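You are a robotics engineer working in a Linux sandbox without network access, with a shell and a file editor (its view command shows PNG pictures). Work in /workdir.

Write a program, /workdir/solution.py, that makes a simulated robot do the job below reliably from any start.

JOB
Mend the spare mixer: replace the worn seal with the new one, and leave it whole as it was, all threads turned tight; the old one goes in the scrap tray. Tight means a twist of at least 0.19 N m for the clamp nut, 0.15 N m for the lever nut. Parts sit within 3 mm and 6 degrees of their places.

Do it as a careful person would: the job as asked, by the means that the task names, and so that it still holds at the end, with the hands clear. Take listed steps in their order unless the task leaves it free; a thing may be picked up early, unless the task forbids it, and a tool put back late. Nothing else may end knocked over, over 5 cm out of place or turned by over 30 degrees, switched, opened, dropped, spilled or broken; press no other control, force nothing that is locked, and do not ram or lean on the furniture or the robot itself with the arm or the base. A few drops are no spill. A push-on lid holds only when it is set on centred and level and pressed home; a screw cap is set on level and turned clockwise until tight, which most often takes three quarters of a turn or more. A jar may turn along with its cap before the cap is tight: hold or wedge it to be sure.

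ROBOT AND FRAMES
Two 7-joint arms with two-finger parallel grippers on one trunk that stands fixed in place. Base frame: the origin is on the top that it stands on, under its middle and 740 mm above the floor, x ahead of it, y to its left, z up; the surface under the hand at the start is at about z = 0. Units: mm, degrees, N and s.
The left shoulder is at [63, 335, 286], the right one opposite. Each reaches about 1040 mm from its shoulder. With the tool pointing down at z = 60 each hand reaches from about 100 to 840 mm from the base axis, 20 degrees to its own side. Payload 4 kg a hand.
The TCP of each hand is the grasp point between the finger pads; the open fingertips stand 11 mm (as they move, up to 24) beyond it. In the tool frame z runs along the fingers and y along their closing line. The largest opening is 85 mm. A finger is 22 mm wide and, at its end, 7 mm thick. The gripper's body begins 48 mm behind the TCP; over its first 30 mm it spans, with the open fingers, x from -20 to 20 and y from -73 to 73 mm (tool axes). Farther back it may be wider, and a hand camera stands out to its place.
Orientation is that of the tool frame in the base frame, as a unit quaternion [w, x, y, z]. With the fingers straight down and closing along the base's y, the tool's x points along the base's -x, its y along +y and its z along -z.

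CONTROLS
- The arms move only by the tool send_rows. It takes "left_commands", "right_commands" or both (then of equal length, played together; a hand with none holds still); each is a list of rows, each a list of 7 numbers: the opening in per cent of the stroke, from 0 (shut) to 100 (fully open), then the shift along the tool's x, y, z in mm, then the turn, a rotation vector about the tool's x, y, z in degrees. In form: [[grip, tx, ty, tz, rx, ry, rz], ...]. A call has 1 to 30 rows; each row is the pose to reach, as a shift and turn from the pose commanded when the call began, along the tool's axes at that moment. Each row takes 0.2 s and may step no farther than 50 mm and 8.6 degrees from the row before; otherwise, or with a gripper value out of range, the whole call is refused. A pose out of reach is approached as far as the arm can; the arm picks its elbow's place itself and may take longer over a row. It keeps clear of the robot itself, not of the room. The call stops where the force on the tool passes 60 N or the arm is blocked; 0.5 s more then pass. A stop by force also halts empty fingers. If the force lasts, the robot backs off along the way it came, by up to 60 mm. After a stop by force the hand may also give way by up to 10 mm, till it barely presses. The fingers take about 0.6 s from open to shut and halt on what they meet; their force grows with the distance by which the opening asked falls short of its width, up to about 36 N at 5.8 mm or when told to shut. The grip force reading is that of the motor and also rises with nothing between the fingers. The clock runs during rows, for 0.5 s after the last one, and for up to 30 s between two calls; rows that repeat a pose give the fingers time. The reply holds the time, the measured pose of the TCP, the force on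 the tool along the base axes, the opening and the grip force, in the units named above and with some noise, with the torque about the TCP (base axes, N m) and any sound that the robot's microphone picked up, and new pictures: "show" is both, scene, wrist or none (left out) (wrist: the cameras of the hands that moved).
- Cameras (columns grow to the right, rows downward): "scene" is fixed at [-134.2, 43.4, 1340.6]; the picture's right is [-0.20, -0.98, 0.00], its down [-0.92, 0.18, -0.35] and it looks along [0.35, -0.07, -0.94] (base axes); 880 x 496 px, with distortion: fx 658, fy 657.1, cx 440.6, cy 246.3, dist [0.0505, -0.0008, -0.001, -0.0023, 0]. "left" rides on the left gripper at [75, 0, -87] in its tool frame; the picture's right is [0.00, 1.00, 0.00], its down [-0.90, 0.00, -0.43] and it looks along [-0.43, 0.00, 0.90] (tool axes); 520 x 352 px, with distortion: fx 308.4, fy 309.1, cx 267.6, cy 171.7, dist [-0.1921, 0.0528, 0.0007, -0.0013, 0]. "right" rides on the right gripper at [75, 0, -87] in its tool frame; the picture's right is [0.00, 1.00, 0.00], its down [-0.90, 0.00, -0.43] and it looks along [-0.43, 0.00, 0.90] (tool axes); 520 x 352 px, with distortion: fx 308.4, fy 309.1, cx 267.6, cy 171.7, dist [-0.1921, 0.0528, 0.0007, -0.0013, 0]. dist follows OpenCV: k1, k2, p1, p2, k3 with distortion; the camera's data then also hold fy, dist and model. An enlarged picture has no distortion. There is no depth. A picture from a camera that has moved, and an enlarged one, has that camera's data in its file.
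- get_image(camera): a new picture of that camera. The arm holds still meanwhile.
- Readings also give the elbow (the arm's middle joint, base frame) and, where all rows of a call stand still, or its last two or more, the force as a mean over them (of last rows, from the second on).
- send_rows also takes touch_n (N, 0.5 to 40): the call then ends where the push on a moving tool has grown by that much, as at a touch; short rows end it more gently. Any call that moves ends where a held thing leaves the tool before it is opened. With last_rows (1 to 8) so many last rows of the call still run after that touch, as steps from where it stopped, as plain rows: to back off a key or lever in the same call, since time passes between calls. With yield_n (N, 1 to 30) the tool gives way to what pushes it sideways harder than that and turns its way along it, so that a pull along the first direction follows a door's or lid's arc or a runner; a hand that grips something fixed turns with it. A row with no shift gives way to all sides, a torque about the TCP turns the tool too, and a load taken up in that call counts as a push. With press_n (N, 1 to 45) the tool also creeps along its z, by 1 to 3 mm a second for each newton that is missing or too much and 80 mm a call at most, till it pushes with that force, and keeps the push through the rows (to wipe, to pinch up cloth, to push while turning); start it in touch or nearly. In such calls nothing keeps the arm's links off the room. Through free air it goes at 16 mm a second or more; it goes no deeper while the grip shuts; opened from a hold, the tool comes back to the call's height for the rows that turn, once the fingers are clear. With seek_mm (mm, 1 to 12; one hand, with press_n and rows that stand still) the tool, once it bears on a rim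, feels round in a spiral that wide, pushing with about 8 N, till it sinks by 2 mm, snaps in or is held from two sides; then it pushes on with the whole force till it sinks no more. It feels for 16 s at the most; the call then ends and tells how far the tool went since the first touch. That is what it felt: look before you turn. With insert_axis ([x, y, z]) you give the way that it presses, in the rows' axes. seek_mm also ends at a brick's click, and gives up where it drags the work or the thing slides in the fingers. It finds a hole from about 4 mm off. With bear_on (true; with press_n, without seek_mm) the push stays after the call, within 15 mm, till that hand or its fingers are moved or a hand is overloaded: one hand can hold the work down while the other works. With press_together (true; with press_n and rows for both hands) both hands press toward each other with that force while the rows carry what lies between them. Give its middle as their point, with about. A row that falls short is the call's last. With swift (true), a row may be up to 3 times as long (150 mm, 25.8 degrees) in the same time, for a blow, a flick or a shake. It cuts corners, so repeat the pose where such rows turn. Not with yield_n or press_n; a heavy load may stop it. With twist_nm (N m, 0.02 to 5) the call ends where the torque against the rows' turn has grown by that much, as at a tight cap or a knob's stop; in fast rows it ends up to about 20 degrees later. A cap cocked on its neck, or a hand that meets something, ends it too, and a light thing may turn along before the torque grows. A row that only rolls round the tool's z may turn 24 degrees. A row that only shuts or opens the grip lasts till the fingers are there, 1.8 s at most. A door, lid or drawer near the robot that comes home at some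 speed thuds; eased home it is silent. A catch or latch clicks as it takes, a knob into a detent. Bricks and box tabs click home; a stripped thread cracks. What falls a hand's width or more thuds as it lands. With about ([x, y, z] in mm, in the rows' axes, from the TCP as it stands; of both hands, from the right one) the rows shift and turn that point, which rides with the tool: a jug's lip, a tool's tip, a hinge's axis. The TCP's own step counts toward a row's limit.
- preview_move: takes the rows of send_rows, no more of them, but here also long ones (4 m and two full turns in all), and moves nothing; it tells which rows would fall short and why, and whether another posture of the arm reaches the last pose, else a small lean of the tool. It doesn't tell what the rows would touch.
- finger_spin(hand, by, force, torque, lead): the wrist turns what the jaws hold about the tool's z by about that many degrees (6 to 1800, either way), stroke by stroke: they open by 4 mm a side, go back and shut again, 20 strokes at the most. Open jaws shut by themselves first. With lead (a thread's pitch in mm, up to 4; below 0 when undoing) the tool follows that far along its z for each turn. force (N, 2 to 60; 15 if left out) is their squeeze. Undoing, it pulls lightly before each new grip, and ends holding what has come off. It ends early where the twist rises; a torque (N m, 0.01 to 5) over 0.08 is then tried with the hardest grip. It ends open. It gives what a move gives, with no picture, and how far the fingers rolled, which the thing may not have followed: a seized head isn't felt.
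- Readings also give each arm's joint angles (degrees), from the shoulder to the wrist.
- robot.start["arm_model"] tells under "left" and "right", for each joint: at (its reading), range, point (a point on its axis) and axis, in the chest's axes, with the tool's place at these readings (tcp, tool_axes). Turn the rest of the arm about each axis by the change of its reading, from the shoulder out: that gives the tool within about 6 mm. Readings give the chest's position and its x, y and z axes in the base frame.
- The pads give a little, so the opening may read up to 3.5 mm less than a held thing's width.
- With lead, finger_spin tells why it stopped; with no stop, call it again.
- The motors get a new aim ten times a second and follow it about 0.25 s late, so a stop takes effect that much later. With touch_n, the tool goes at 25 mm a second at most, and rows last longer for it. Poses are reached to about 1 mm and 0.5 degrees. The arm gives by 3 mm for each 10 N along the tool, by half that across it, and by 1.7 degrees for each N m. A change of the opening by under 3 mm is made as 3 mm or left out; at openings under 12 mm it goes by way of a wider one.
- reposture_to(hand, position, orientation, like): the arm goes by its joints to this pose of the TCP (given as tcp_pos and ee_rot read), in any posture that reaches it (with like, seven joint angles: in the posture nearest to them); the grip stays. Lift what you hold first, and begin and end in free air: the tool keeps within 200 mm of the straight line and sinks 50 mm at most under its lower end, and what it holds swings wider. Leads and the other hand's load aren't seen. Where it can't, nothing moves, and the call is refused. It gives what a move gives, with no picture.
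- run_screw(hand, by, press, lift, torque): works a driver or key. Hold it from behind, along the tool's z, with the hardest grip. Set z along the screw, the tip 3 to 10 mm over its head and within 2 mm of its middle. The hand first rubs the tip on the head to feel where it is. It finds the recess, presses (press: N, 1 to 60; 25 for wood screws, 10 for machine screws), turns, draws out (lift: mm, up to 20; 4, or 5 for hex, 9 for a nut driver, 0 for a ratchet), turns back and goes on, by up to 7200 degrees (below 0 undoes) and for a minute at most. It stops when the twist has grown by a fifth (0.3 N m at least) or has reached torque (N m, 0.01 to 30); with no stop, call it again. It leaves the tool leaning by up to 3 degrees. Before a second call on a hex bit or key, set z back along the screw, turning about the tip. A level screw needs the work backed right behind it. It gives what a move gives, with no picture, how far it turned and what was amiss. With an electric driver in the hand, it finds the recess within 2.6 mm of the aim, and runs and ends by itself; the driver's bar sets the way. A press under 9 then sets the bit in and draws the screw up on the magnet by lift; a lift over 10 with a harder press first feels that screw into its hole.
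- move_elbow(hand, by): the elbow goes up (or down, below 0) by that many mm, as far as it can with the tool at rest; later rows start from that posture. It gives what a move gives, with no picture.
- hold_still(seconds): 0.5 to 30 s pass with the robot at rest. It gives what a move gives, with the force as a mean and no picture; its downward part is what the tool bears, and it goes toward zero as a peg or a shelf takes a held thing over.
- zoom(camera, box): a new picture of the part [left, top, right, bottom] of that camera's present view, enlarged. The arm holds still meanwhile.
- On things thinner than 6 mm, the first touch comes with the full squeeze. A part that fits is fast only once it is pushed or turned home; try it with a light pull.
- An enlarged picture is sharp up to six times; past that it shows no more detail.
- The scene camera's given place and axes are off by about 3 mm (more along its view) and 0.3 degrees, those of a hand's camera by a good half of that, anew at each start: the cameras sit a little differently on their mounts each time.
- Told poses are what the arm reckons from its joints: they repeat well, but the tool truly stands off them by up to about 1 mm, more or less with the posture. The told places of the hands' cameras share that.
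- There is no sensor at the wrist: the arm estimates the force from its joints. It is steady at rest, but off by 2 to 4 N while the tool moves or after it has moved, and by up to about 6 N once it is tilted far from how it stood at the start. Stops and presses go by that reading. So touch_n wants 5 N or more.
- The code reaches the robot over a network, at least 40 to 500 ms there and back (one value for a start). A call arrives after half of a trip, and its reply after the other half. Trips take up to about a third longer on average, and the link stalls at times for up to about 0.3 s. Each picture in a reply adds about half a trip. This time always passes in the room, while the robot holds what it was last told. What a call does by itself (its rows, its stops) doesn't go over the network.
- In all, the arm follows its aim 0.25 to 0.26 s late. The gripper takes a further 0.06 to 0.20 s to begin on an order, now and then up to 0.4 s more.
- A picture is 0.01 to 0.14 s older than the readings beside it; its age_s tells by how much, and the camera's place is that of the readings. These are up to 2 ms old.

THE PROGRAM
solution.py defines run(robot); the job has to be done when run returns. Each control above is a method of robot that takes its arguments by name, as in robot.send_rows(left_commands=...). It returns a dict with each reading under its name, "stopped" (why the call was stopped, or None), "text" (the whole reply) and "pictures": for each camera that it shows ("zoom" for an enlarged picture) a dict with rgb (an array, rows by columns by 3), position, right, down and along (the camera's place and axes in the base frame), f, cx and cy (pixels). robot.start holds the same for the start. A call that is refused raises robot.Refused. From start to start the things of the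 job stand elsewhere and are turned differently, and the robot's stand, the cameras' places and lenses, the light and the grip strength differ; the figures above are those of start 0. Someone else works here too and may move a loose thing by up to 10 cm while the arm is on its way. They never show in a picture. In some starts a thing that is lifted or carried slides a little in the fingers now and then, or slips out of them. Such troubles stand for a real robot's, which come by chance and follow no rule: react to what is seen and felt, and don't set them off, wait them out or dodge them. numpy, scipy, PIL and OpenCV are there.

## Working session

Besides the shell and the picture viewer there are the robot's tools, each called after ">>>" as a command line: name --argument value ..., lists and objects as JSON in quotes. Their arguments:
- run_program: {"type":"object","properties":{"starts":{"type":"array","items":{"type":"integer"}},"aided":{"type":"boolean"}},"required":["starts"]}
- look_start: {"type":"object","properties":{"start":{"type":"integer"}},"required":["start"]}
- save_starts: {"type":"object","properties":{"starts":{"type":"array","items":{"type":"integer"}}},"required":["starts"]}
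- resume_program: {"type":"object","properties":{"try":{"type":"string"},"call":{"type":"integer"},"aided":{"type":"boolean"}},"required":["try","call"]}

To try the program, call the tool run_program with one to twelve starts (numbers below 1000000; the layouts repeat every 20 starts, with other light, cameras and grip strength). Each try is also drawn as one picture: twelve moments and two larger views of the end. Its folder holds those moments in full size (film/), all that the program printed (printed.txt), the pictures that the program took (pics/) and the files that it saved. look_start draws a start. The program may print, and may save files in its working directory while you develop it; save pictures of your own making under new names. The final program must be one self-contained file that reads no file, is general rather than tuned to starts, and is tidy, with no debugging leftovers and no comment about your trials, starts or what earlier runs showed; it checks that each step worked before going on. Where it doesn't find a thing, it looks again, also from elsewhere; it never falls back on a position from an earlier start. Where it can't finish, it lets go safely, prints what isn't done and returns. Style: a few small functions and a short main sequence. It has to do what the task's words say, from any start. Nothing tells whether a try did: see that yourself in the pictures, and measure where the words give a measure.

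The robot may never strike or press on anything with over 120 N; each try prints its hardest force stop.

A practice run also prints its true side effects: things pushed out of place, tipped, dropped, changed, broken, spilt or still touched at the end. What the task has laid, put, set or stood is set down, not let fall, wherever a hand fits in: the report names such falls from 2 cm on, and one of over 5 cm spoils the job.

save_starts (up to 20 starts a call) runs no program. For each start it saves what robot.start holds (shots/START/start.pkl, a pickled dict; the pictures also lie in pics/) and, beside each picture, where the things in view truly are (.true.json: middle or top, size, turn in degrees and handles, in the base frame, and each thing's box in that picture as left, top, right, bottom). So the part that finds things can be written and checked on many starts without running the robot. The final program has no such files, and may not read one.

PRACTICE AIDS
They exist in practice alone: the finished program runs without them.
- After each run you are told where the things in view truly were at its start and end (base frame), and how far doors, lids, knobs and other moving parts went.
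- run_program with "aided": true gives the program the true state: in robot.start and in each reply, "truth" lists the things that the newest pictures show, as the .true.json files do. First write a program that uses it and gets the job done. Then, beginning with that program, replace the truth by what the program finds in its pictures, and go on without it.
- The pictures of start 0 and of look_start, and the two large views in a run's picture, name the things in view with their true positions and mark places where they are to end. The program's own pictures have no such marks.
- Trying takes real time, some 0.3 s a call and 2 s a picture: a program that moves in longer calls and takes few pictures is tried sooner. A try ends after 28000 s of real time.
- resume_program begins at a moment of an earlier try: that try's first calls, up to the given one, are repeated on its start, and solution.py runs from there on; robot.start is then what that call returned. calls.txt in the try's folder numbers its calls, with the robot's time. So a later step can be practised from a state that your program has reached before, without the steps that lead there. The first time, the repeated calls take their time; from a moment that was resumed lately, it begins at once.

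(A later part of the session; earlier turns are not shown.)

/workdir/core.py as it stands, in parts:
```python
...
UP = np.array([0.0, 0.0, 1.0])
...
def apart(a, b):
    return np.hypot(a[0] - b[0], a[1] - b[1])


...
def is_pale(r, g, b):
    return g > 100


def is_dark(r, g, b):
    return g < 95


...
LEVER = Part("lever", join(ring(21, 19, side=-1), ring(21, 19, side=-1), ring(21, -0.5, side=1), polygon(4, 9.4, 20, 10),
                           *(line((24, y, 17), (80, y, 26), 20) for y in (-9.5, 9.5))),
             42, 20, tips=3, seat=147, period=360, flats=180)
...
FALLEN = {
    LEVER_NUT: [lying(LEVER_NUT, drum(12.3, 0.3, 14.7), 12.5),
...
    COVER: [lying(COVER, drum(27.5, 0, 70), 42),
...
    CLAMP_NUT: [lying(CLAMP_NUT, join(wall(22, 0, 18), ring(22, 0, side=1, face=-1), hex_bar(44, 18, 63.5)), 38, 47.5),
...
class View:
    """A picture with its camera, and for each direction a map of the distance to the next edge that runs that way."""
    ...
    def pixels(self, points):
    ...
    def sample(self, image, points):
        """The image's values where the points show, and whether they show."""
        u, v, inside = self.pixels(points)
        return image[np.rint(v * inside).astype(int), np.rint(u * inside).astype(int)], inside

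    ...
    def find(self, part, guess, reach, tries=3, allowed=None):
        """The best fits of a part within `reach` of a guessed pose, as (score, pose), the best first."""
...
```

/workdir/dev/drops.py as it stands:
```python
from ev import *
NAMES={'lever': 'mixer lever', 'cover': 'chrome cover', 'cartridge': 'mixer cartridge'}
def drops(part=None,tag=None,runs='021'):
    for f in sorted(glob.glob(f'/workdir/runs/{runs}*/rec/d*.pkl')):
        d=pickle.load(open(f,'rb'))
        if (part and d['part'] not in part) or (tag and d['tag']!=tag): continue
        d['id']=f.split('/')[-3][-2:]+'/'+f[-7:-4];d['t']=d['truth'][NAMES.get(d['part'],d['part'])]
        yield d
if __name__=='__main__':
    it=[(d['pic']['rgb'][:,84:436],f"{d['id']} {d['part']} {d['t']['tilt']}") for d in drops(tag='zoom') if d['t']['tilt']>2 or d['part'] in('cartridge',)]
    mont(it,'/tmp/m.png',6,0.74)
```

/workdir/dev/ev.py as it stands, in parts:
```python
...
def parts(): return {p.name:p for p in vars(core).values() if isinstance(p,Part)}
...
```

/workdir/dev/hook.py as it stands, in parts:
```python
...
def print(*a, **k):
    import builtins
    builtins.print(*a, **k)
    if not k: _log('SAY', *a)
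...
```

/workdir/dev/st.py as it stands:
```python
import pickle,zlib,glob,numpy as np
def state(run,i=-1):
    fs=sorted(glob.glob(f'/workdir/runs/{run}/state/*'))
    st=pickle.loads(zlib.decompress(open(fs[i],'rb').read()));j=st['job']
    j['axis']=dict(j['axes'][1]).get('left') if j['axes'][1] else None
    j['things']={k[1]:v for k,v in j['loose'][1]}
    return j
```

View /tmp/m.png

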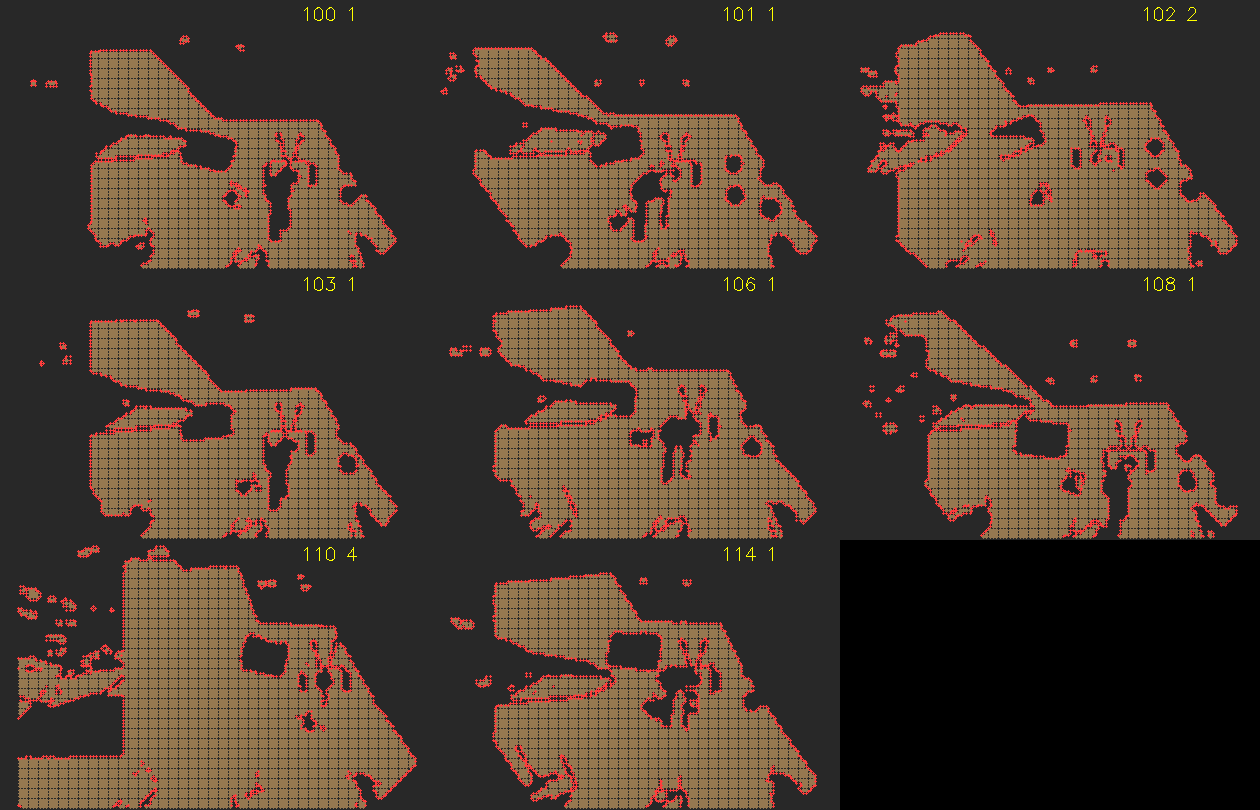

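```bash
cd /workdir && sed -i 's/    return g > 100/    return g > 75/; s/    return g < 95/    return g < 75/' core.py && cd dev && cat > f2.py <<'E'
from drops import *
from st import state
from scipy.spatial import cKDTree
import multiprocessing as mp
P=parts()
def job(d):
    t=d['t'];p=P[d['part']];c=np.array(t['centre'])
    v=View(d['pic'],d['mount'])
    if c[2]>60 or not v.pixels(c)[2]: return
    t0=time.time();res=[];ns=[]
    gap=v.gaps.min(0)
    for k,sh in enumerate([p]+FALLEN.get(p,[])):
        def allowed(pl):
            g,_=v.sample(gap,pl+sh.height*UP)
            ok=(g*np.linalg.norm(pl-v.eye,axis=1)/v.lens[0]<0.55*sh.width)&(pl[:,0]<d['axis'][0]+170)&(pl[:,0]>40)
            ns.append(ok.sum());return ok
        res+=[(sc,k,pose) for sc,pose in v.find(sh,[*d['hand'][0][:2],0,0,0,0],[250,250,0,180,0,0],tries=6,allowed=allowed)]
    res.sort(key=lambda r:-r[0]);u=[]
    for r in res:
        if all(apart(r[2],q[2])>20 for q in u): u.append(r)
    hit=[i for i,r in enumerate(u) if apart(r[2],c)<(45 if p is LEVER else 22)]
    return f"{d['id']} {p.name} tilt {t['tilt']} off {apart(c,d['hand'][0]):.0f} rank {hit[:1]} {[(round(u[i][0],2),u[i][1]) for i in hit[:1]]} others {[round(r[0],2) for i,r in enumerate(u) if i not in hit][:2]} n={ns[-1]} {time.time()-t0:.0f}s"
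if __name__=='__main__':
    ds=[];last=None
    for d in drops(tag='wide'):
        if (d['id'][:2],d['part'])!=last: ds.append(d)
        last=(d['id'][:2],d['part'])
    with mp.Pool(2) as pool:
        for r in pool.imap(job,ds):
            if r: print(r.replace('np.float64',''),flush=True)
E
OMP_NUM_THREADS=1 timeout 570 python3 f2.py
```

```text
60/050 lever nut tilt 0 off 18 rank [0] [((0.82), 0)] others [(0.62), (0.49)] n=2031 5s
60/067 lever tilt 3 off 70 rank [0] [((0.54), 0)] others [] n=12472 8s
60/084 cover tilt 90 off 107 rank [1] [((0.44), 1)] others [(0.45), (0.4)] n=19142 8s
60/115 clamp nut tilt 91 off 159 rank [0] [((0.6), 1)] others [(0.47), (0.41)] n=18278 12s
61/053 lever nut tilt 90 off 223 rank [1] [((0.6), 1)] others [(0.61), (0.57)] n=2600 4s
61/064 lever tilt 0 off 119 rank [0] [((0.65), 0)] others [] n=17764 6s
63/050 lever nut tilt 0 off 50 rank [0] [((0.8), 0)] others [(0.54), (0.5)] n=1466 4s
63/067 lever tilt 174 off 79 rank [0] [((0.61), 0)] others [] n=16372 6s
64/050 lever nut tilt 90 off 12 rank [0] [((0.58), 1)] others [(0.5), (0.49)] n=1133 6s
64/067 lever tilt 90 off 94 rank [] [] others [(0.3), (0.27)] n=11149 5s
64/116 clamp nut tilt 91 off 223 rank [1] [((0.48), 1)] others [(0.49), (0.36)] n=19496 14s
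68/050 lever nut tilt 0 off 83 rank [0] [((0.92), 0)] others [(0.52), (0.51)] n=2301 4s
68/067 lever tilt 90 off 89 rank [] [] others [(0.36)] n=16069 5s
70/056 lever nut tilt 0 off 3 rank [0] [((0.82), 0)] others [(0.61), (0.54)] n=1578 4s
70/073 lever tilt 174 off 78 rank [0] [((0.62), 0)] others [] n=16046 9s
70/090 cover tilt 0 off 35 rank [0] [((0.7), 0)] others [(0.45), (0.41)] n=15430 8s
70/124 clamp nut tilt 180 off 70 rank [0] [((0.64), 2)] others [(0.44), (0.36)] n=16700 16s
70/141 cartridge tilt 90 off 225 rank [0] [((0.49), 1)] others [(0.41), (0.35)] n=8954 11s
74/050 lever nut tilt 0 off 46 rank [0] [((0.88), 0)] others [(0.56), (0.51)] n=2032 4s
74/068 lever tilt 0 off 28 rank [0] [((0.66), 0)] others [] n=12253 6s
74/085 cover tilt 180 off 162 rank [0] [((0.57), 2)] others [(0.53), (0.51)] n=16285 8s
75/051 lever nut tilt 180 off 106 rank [0] [((0.86), 2)] others [(0.56), (0.55)] n=2483 5s
75/068 lever tilt 0 off 60 rank [0] [((0.54), 0)] others [] n=11727 6s
75/085 cover tilt 180 off 325 rank [] [] others [(0.48), (0.46)] n=14562 9s
76/050 lever nut tilt 90 off 13 rank [0] [((0.68), 1)] others [(0.6), (0.55)] n=2209 6s
76/067 lever tilt 0 off 67 rank [0] [((0.52), 0)] others [] n=12344 5s
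76/078 cover tilt 90 off 206 rank [0] [((0.51), 1)] others [(0.5), (0.45)] n=16892 14s
77/050 lever nut tilt 180 off 217 rank [0] [((0.79), 2)] others [(0.57), (0.52)] n=2710 4s
77/061 lever tilt 0 off 123 rank [0] [((0.49), 0)] others [] n=10023 5s
77/072 cover tilt 180 off 168 rank [0] [((0.52), 2)] others [(0.48), (0.48)] n=16868 8s
77/100 clamp nut tilt 91 off 174 rank [0] [((0.6), 1)] others [(0.41), (0.4)] n=17035 11s
77/112 cartridge tilt 90 off 264 rank [] [] others [(0.41), (0.38)] n=13870 13s
```

```bash
cd /workdir && wc -l core.py && sed -n 1,420p core.py
```

```text
811 core.py
"""Mends the mixer tap: strips it down to the worn seal, scraps that, fits the new one and rebuilds the tap.

Units are mm, degrees and N, in the base frame. A pose is (x, y, z of the foot, yaw, lean about x, lean about y).
A hand's heading is the direction in which its camera stands out.
"""
import copy
from dataclasses import dataclass, replace

import cv2
import numpy as np
from scipy.spatial.transform import Rotation

RNG = np.random.default_rng(0)
FLIP = np.diag([1.0, -1.0, -1.0])  # between the tool's axes and the hand's, whose z points up
UP = np.array([0.0, 0.0, 1.0])
OPEN = 85


class Trouble(Exception):
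    """A step did not work."""


# ---------------------------------------------------------------- geometry

def wrap(angle, period=360):
    return (angle + period / 2) % period - period / 2


def unit(angle):
    return np.array([np.cos(np.radians(angle)), np.sin(np.radians(angle)), 0.0])


def bearing(vector):
    return np.degrees(np.arctan2(vector[1], vector[0]))


def apart(a, b):
    return np.hypot(a[0] - b[0], a[1] - b[1])


def turn(vector):
    return Rotation.from_rotvec(vector, degrees=True).as_matrix()


def axes_of(poses):
    return Rotation.from_euler("zxy", poses[..., 3:], degrees=True).as_matrix()


def fingertips(width):
    """How far the fingertips stand beyond the TCP at an opening."""
    return 57.15 * np.sqrt(1 - (width / 114.3 - 0.089) ** 2) - 32.6


# ---------------------------------------------------------------- the parts
# An outline holds points on a part's edges, the way each edge runs, the side from which it can be seen,
# and, for the contour of a round wall, the wall's radius along its axis.

def ring(radius, z, x=0, y=0, side=0, face=0):
    out = np.array([unit(a) for a in np.linspace(0, 360, int(18 + 2.5 * radius), endpoint=False)])
    return np.array([radius * out + [x, y, z], 0.2 * np.cross(out, UP), side * out + face * UP, 0 * out])


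def line(a, b, count, side=(0, 0, 0), radius=0):
    run = np.subtract(b, a)
    points, way = a + np.outer((np.arange(count) + 0.5) / count, run), run / np.linalg.norm(run)
    return np.array(np.broadcast_arrays(points, 0.2 * way, side, radius * way))


def join(*pieces):
    return np.concatenate(pieces, axis=1)


def polygon(sides, across, z, count):
    corners = [across / 2 / np.cos(np.pi / sides) * unit(90 + (k + 0.5) * 360 / sides) + z * UP
               for k in range(sides + 1)]
    return join(*(line(a, b, count) for a, b in zip(corners, corners[1:])))


def wall(radius, low, high):
    return join(*(line(low * UP, high * UP, int(6 + 0.6 * (high - low)), radius=r) for r in (radius, -radius)))


def drum(radius, low, high):
    return join(wall(radius, low, high), ring(radius, low, side=1, face=-1), ring(radius, high, side=1, face=1))


def hex_bar(across, low, high):
    """The half of a hexagonal bar that shows when it lies on a flat."""
    corners = [across / 3 ** 0.5 * unit(a) for a in (90, 150, 210, 270)]
    return join(*(line(a + low * UP, a + high * UP, 24) for a in corners),
                *(line(a + z * UP, b + z * UP, 10) for a, b in zip(corners, corners[1:]) for z in (low, high)))


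def is_blue(r, g, b):
    return (b > 1.15 * r + 5) & (b > g)


def is_red(r, g, b):
    return (r > 2.2 * g) & (r > 2.2 * b) & (r > 40)


def is_pale(r, g, b):
    return g > 75


def is_dark(r, g, b):
    return g < 75


@dataclass(eq=False)
class Part:
    name: str
    outline: np.ndarray
    width: float
    height: float
    tips: float = 0      # height of the fingertips over its foot when it is gripped
    seat: float = 0      # height of its foot on the mixer
    period: float = 0    # the turn after which it looks the same; 0 for a round part
    flats: float = 0     # the turn between two ways to grip it; 0 for any way
    pitch: float = 0
    turns: float = 0
    tight: float = 0     # the twist, in N m, to which a nut is turned
    tint: object = None  # a test for the colour of its middle
    pivot: tuple = ()    # of a fallen part: the height of the point to hold it by, before and after a quarter turn

    @property
    def grip(self):
        """Height of the TCP over its foot when it is gripped."""
        return self.tips + fingertips(self.width)


SEAL = join(ring(17.2, 7), ring(17.2, 0, side=1), ring(4, 7, x=8), ring(4, 7, x=-8),
            ring(2.6, 7, y=10.9), ring(2.6, 7, y=-10.9))
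STEM = Part("stem", join(polygon(4, 8.8, 72, 8), *(line(6.2 * unit(a) + 55 * UP, 6.2 * unit(a) + 71 * UP, 8, unit(a))
                                                   for a in (45, 135, 225, 315))), 9, 55, period=90)
LEVER_NUT = Part("lever nut", join(ring(11.9, 14.2), ring(11.9, 14.2), ring(12, 0.7, side=1)),
                 25, 15, tips=1.5, seat=167, pitch=1, turns=6.1, tight=0.22, tint=is_pale)
LEVER = Part("lever", join(ring(21, 19, side=-1), ring(21, 19, side=-1), ring(21, -0.5, side=1), polygon(4, 9.4, 20, 10),
                           *(line((24, y, 17), (80, y, 26), 20) for y in (-9.5, 9.5))),
             42, 20, tips=3, seat=147, period=360, flats=180)
COVER = Part("cover", join(ring(27.3, 70), ring(11.7, 70), ring(27.5, 0, side=1)), 55, 70, tips=40, seat=76)
CLAMP_NUT = Part("clamp nut", join(polygon(6, 43.2, 63.5, 12), ring(11.2, 63.5), ring(22, 0.3, side=1)),
                 44, 64, tips=36, seat=78.5, period=60, flats=60, pitch=1.5, turns=3, tight=0.3)
RING = Part("thrust ring", join(ring(17.5, 8), ring(12.3, 8), ring(17.5, 0, side=1)), 35, 8, tips=2.5, seat=129)
CARTRIDGE = Part("cartridge", join(ring(17.3, 35.3), ring(17.5, 8.3, side=1), ring(17.5, 0.2, side=1),
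                                   ring(9.3, 54.3), STEM.outline), 35, 83, tips=15, seat=93, period=90)
WORN_SEAL = Part("worn seal", SEAL, 35, 7, tips=1, seat=86, period=180)
NEW_SEAL = Part("new seal", SEAL, 35, 7, tips=1, seat=86, period=180, tint=is_blue)
BOSS = Part("seal's seat", join(ring(17.8, 10), ring(25.9, 0.3), ring(3.5, 10, x=8), ring(3.5, 10, x=-8)),
            52, 25, seat=76, period=180)
TRAY = Part("scrap tray", join(*(line((-52, y, 26), (52, y, 26), 24) for y in (-47, 47)),
                               *(line((x, -35, 26), (x, 35, 26), 18) for x in (-64.5, 64.5))),
            130, 4, period=180, tint=is_red)
MIXER_TOP = Part("mixer", join(ring(11.9, 14.2), ring(11.9, 14.2), ring(21, -1, side=-1), ring(27.3, -21, side=1)),
                 55, 15, seat=167)
STAND_TOP, TRAY_FLOOR, TALLEST = 18, 4, 83


def lying(part, outline, hold, width=None):
    """A part on its side, its top end pointing along its yaw, placed by the point at `hold` from its foot."""
    radius = part.width / 2
    outline = outline @ turn([0, -90, 0])
    outline[0] += [-hold, 0, radius]
    return Part(part.name, outline, width or part.width, part.width, tips=11 - radius / 5, period=360, flats=180,
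                pivot=(radius, hold))


def inverted(part, outline, hold, tint=None):
    """A part that stands on its head, with its outline as it then is."""
    radius = part.width / 2
    return Part(part.name, outline, part.width, part.height, tips=hold + 11 - 1.2 * radius, period=part.period,
                flats=part.flats, tint=tint, pivot=(hold, radius))


FALLEN = {
    LEVER_NUT: [lying(LEVER_NUT, drum(12.3, 0.3, 14.7), 12.5),
                inverted(LEVER_NUT, join(ring(12, 14.5), ring(12, 14.5), ring(3, 15), ring(12, 0.7, side=1)), 12.5, is_dark)],
    COVER: [lying(COVER, drum(27.5, 0, 70), 42),
            inverted(COVER, join(ring(27.4, 70), ring(25.5, 70), ring(11.7, 3, side=-1), ring(27.4, 0, side=1)), 42)],
    CLAMP_NUT: [lying(CLAMP_NUT, join(wall(22, 0, 18), ring(22, 0, side=1, face=-1), hex_bar(44, 18, 63.5)), 38, 47.5),
                inverted(CLAMP_NUT, join(ring(22, 64), ring(20.2, 64), ring(11.2, 7, side=-1), polygon(6, 44, 46, 6)), 38)],
    CARTRIDGE: [lying(CARTRIDGE, join(drum(17.5, 0, 35.5), ring(17.5, 8.3, side=1), drum(10.4, 36, 54), wall(5, 54, 72)), 24)],
}


def squashed(seal, yaw, share):
    """A seal as it looks between the fingers."""
    across = unit(90 - yaw)
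    return replace(seal, outline=seal.outline @ (np.eye(3) + (share - 1) * np.outer(across, across)))


def stroke(part):
    """How far the wrist turns a nut with one grip."""
    return 0 if not part.pitch else 180 if part.flats else 240


# ---------------------------------------------------------------- seeing

class View:
    """A picture with its camera, and for each direction a map of the distance to the next edge that runs that way."""
    WAYS = 12

    def __init__(self, picture, mount):
        self.rgb = picture["rgb"]
        self.gain = 128 / max(np.median(self.rgb[..., 1]), 20)
        self.lens = (picture["f"], picture.get("fy", picture["f"]), picture["cx"], picture["cy"],
                     picture.get("dist", [0] * 5))
        self.axes = np.array([picture["right"], picture["down"], picture["along"]], float).T
        self.eye = np.array(picture["position"], float) + mount
        soft = cv2.GaussianBlur(np.log(self.rgb.astype(np.float32) + 70), (0, 0), 0.9) * 1000
        gx, gy = cv2.Sobel(soft, -1, 1, 0), cv2.Sobel(soft, -1, 0, 1)
        channel = np.hypot(gx, gy).argmax(2)[..., None]
        gx, gy = (np.take_along_axis(g, channel, 2)[..., 0] for g in (gx, gy))
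        self.slope = np.hypot(gx, gy)
        low = max(45, 2.5 * np.median(self.slope))
        edges = cv2.Canny(gx.astype(np.int16), gy.astype(np.int16), low, 1.5 * low, L2gradient=True)
        _, label, stats, _ = cv2.connectedComponentsWithStats(edges)
        edges = (edges > 0) & (stats[label, cv2.CC_STAT_AREA] >= 12)
        way = np.degrees(np.arctan2(gx, -gy))
        sorts = (edges & (abs(wrap(way - 180 * k / self.WAYS, 180)) < 16) for k in range(self.WAYS))
        self.gaps = np.stack([cv2.distanceTransform(np.uint8(~sort), cv2.DIST_L2, 5) for sort in sorts])

    def within(self, origin, axes):
        """The same view, told in another frame."""
        other = copy.copy(self)
        other.eye, other.axes = (self.eye - origin) @ axes, axes.T @ self.axes
        return other

    def pixels(self, points):
        fx, fy, cx, cy, (k1, k2, p1, p2, k3) = self.lens
        seen = (points - self.eye) @ self.axes
        x, y = (seen[..., i] / np.maximum(seen[..., 2], 1) for i in (0, 1))
        r2 = x * x + y * y
        if k1:
            bend = 1 + r2 * (k1 + r2 * (k2 + r2 * k3))
            x, y = (x * bend + 2 * p1 * x * y + p2 * (r2 + 2 * x * x),
                    y * bend + 2 * p2 * x * y + p1 * (r2 + 2 * y * y))
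        u, v = cx + fx * x, cy + fy * y
        rows, columns = self.slope.shape
        return u, v, (u > 0) & (u < columns - 1) & (v > 0) & (v < rows - 1) & (r2 < 2)

    def sample(self, image, points):
        """The image's values where the points show, and whether they show."""
        u, v, inside = self.pixels(points)
        return image[np.rint(v * inside).astype(int), np.rint(u * inside).astype(int)], inside

    def match(self, outline, poses, slack):
        """For each pose, the share of the outline that lies within about `slack` mm of an edge."""
        points, ahead, side, bulge = outline[:, None] @ axes_of(poses).transpose(0, 2, 1)
        points += poses[:, None, :3]
        if outline[3].any():
            across = np.cross(bulge, self.eye - points)
            points += across * (np.linalg.norm(outline[3], axis=1) / (np.linalg.norm(across, axis=2) + 1e-9))[..., None]
        u, v, inside = self.pixels(points)
        u2, v2, _ = self.pixels(points + ahead)
        way = np.rint(np.arctan2(v2 - v, u2 - u) * self.WAYS / np.pi).astype(int) % self.WAYS
        gap = self.gaps[way, np.rint(v * inside).astype(int), np.rint(u * inside).astype(int)]
        facing = np.einsum("pni,pni->pn", side, self.eye - points) >= 0
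        pixel = np.linalg.norm(self.eye - poses[:, :3], axis=1)[:, None] / self.lens[0]
        hit = np.exp(-0.5 * gap ** 2 / (0.8 + (slack / pixel) ** 2))
        return (hit * inside * facing).sum(1) / np.maximum(facing.sum(1), 1)

    def refine(self, outline, pose, spread, low=-np.inf, high=np.inf):
        """Closes in on the best pose nearby, with an ever tighter cloud of trial poses."""
        cloud = np.diag(np.square(spread))
        for step in range(14):
            poses = np.clip(RNG.multivariate_normal(pose, cloud, 160), low, high)
            best = poses[np.argsort(-self.match(outline, poses, max(0.12, 0.8 * 0.7 ** step)))[:20]]
            cloud = 0.2 * cloud + 0.8 * (best - pose).T @ (best - pose) / len(best)
            pose = best.mean(0)
        return self.match(outline, pose[None], 0.25)[0], pose

    def tinted(self, part, places):
        """Whether the part's middle would show in this picture, and in its colour."""
        colour, inside = self.sample(self.rgb, places + part.height * UP)
        return inside & part.tint(*colour.T * self.gain) if part.tint else inside

    def find(self, part, guess, reach, tries=3, allowed=None):
        """The best fits of a part within `reach` of a guessed pose, as (score, pose), the best first."""
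        steps = np.array([2.5, 2.5, 3, min(10, 250 / np.abs(part.outline[0, :, :2]).max()), 5, 5])
        low, high = np.subtract(guess, reach), np.add(guess, reach)
        reach = np.minimum(reach, [np.inf, np.inf, np.inf, part.period / 2, 90, 90])
        ticks = [g + s * np.arange(-(r // s), r // s + 1) for g, r, s in zip(guess, reach, steps)]
        places, angles = (np.stack(np.meshgrid(*three), -1).reshape(-1, 3) for three in (ticks[:3], ticks[3:]))
        places = places[self.tinted(part, places)]
        places = places[allowed(places)] if allowed else places
        trials = RNG.permutation(len(places) * len(angles))[:300000]
        poses = np.c_[places[trials // len(angles)], angles[trials % len(angles)]]
        sparse = part.outline[:, ::4 if len(poses) > 3000 else 1]
        score = np.hstack([self.match(sparse, chunk, 1.0) for chunk in np.array_split(poses, 1 + len(poses) // 2000)])
        fits = []
        while len(fits) < tries and score.any():
            pose = poses[score.argmax()]
            fits.append(self.refine(part.outline, pose, np.minimum(reach, 0.6 * steps), low, high))
            score[(abs(poses - pose) < 1.5 * steps).all(1)] = 0
        fits = [fit for fit in fits if self.tinted(part, fit[1][:3])]
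        return sorted(fits, key=lambda fit: -fit[0]) or [(0, np.array(guess, float))]


def bare_table(views):
    """Places that some view shows as bare wood, and places along their borders."""
    grid = np.stack(np.meshgrid(np.arange(0, 800, 5.0), np.arange(-500, 700, 5.0), [0.0], indexing="ij"), -1)[:, :, 0]
    near = (abs(grid[..., :2] - (230, 100)) < (130, 220)).all(2)
    hues = [np.diff(np.log(cv2.blur(view.rgb, (3, 3)) + 5.0)) for view in views]
    samples = [view.sample(hue, grid) for view, hue in zip(views, hues)]
    usual = np.median(np.vstack([hue[inside & near] for hue, inside in samples]), 0)
    bare = np.zeros(grid.shape[:2], np.uint8)
    for view, hue in zip(views, hues):
        wood = (np.linalg.norm(hue - usual, axis=2) < 0.17) & (view.slope < max(150, 5 * np.median(view.slope)))
        shown, inside = view.sample(cv2.erode(np.uint8(wood), np.ones((3, 3))), grid)
        bare |= shown & inside
    bare = cv2.medianBlur(bare, 3)
    border = (cv2.dilate(bare, np.ones((3, 3))) > bare) & (np.indices(bare.shape).sum(0) % 2 == 0)
    return grid[::2, ::2][bare[::2, ::2] > 0], grid[border][:, :2]


# ---------------------------------------------------------------- moving

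class Arm:
    """Steers one hand, or the part that it holds: `to` plans a stretch of the way and `run` drives what is planned."""

    def __init__(self, robot, side):
        self.robot, self.side, self.sign = robot, side, 1 if side == "left" else -1
        self.shoulder = np.add(robot.start["arm_model"][side]["point"][1], robot.start["chest position"])
        self.reply, self.width, self.snapped = robot.start, OPEN, False
        self.picture = robot.start["pictures"][side]
        self.start = self.measured()
        self.mount = np.zeros(3)  # how far the camera sits off its told place, in the hand's axes
        self.believe(*self.start, 0)
        self.let_go()

    def reading(self, name):
        return self.reply[f"{self.side}_{name}"]

    def measured(self):
        w, x, y, z = self.reading("ee_rot")
        return np.array(self.reading("tcp_pos"), float), Rotation.from_quat([x, y, z, w]).as_matrix() @ FLIP

    def believe(self, place, axes, near):
        """Takes this as the commanded pose. The heading counts on past a full turn, from `near`."""
        self.heading = near + wrap(bearing(axes[:, 0]) - near)
        lean = Rotation.from_matrix(turn(-self.heading * UP) @ axes).as_rotvec(degrees=True)
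        self.path = [(self.width, place, self.heading, lean)]

    def let_go(self):
        self.offset, self.level, self.holding = np.zeros(3), np.zeros(3), False

    def steer(self, pose):
        """From now on places are those of the held part's foot, which is kept upright. `pose` is in the hand's axes."""
        self.offset, self.level, self.holding = pose[:3], -np.array([*pose[4:], 0.0]), True

    @property
    def place(self):
        place, axes = self.measured()
        return place + axes @ self.offset

    def easy(self, place):
        """The heading that leaves the wrist in the middle of its range."""
        return bearing(place[:2] - self.shoulder[:2])

    def to(self, xy=None, z=None, heading=None, width=None, pace=35, roll=23):
        _, place, heading0, lean0 = self.path[-1]
        start = place + turn(heading0 * UP) @ turn(lean0) @ self.offset
        goal = np.array([*(start if xy is None else xy)[:2], start[2] if z is None else z])
        swing = 0 if heading is None else heading - heading0
        self.width = self.width if width is None else min(width, OPEN)
        if self.level.any() or np.linalg.norm(goal - start) > 0.015 * abs(swing):
            roll = min(roll, 7.4)  # only a pure roll may be fast
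        count = int(np.ceil(max(1, np.linalg.norm(goal - start) / pace, abs(swing) / roll,
                                np.linalg.norm(self.level - lean0) / 4)))
        for share in np.arange(1, count + 1) / count:
            way, lean = heading0 + share * swing, lean0 + share * (self.level - lean0)
            place = start + share * (goal - start) - turn(way * UP) @ turn(lean) @ self.offset
            self.path.append((self.width, place, way, lean))
        return self

    def send(self, rows, **how):
        """Sends rows and tells why they stopped."""
        self.reply = self.robot.send_rows(**{f"{self.side}_commands": rows}, show="none", **how)
        self.snapped |= "snap" in self.reply["text"].partition("heard:")[2].partition("\n")[0]
        if self.holding and "held thing" in (self.reply["stopped"] or ""):
            self.believe(*self.measured(), self.easy(self.place))
            self.let_go()
            raise Trouble("it slipped out of the fingers")
        return self.reply["stopped"]

    def run(self, **limits):
        """Drives the planned way. Tells whether a touch or a twist ended it early."""
        ahead, self.path = self.path[1:], self.path[:1]
        while ahead:
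            _, origin, heading0, lean0 = self.path[0]
            steps, ahead = ahead[:30], ahead[30:]
            tool = turn(heading0 * UP) @ turn(lean0) @ FLIP
            rolling = np.abs(np.diff([heading0] + [step[2] for step in steps])).max() > 7.5
            rows = []
            for width, place, heading, lean in steps:
                spin = Rotation.from_matrix(tool.T @ turn(heading * UP) @ turn(lean) @ FLIP).as_rotvec(degrees=True)
                if rolling or abs(heading - heading0) > 175:
                    spin = (heading0 - heading) * UP
                rows.append([float(v) for v in (100 * width / OPEN, *((place - origin) @ tool), *spin)])
            stopped = self.send(rows, **limits)
            if stopped or np.linalg.norm(self.measured()[0] - place) > 15:
                self.believe(*self.measured(), self.easy(place))
                if not (stopped and limits):
                    raise Trouble(f"the {self.side} arm did not get there: {stopped or 'it fell short'}")
                return True
            axes = tool @ turn(spin) @ FLIP
            if not limits and (self.width or self.holding):  # in free air, mend the drift of the summed steps
                seen, seen_axes = self.measured()
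                place, axes = (place + seen) / 2, Rotation.from_matrix([axes, seen_axes]).mean().as_matrix()
            self.believe(place, axes, heading)
        return False

    def lower(self, xy, z, force=7):
        """Feels its way down to a height, or to what bears it before that. Gives the height that it has reached."""
        for _ in range(6):
            before = self.place[2]
            if not self.to(xy, z, pace=5).run(touch_n=force) or before - self.place[2] < 1.5:
                break
        return self.place[2]
```

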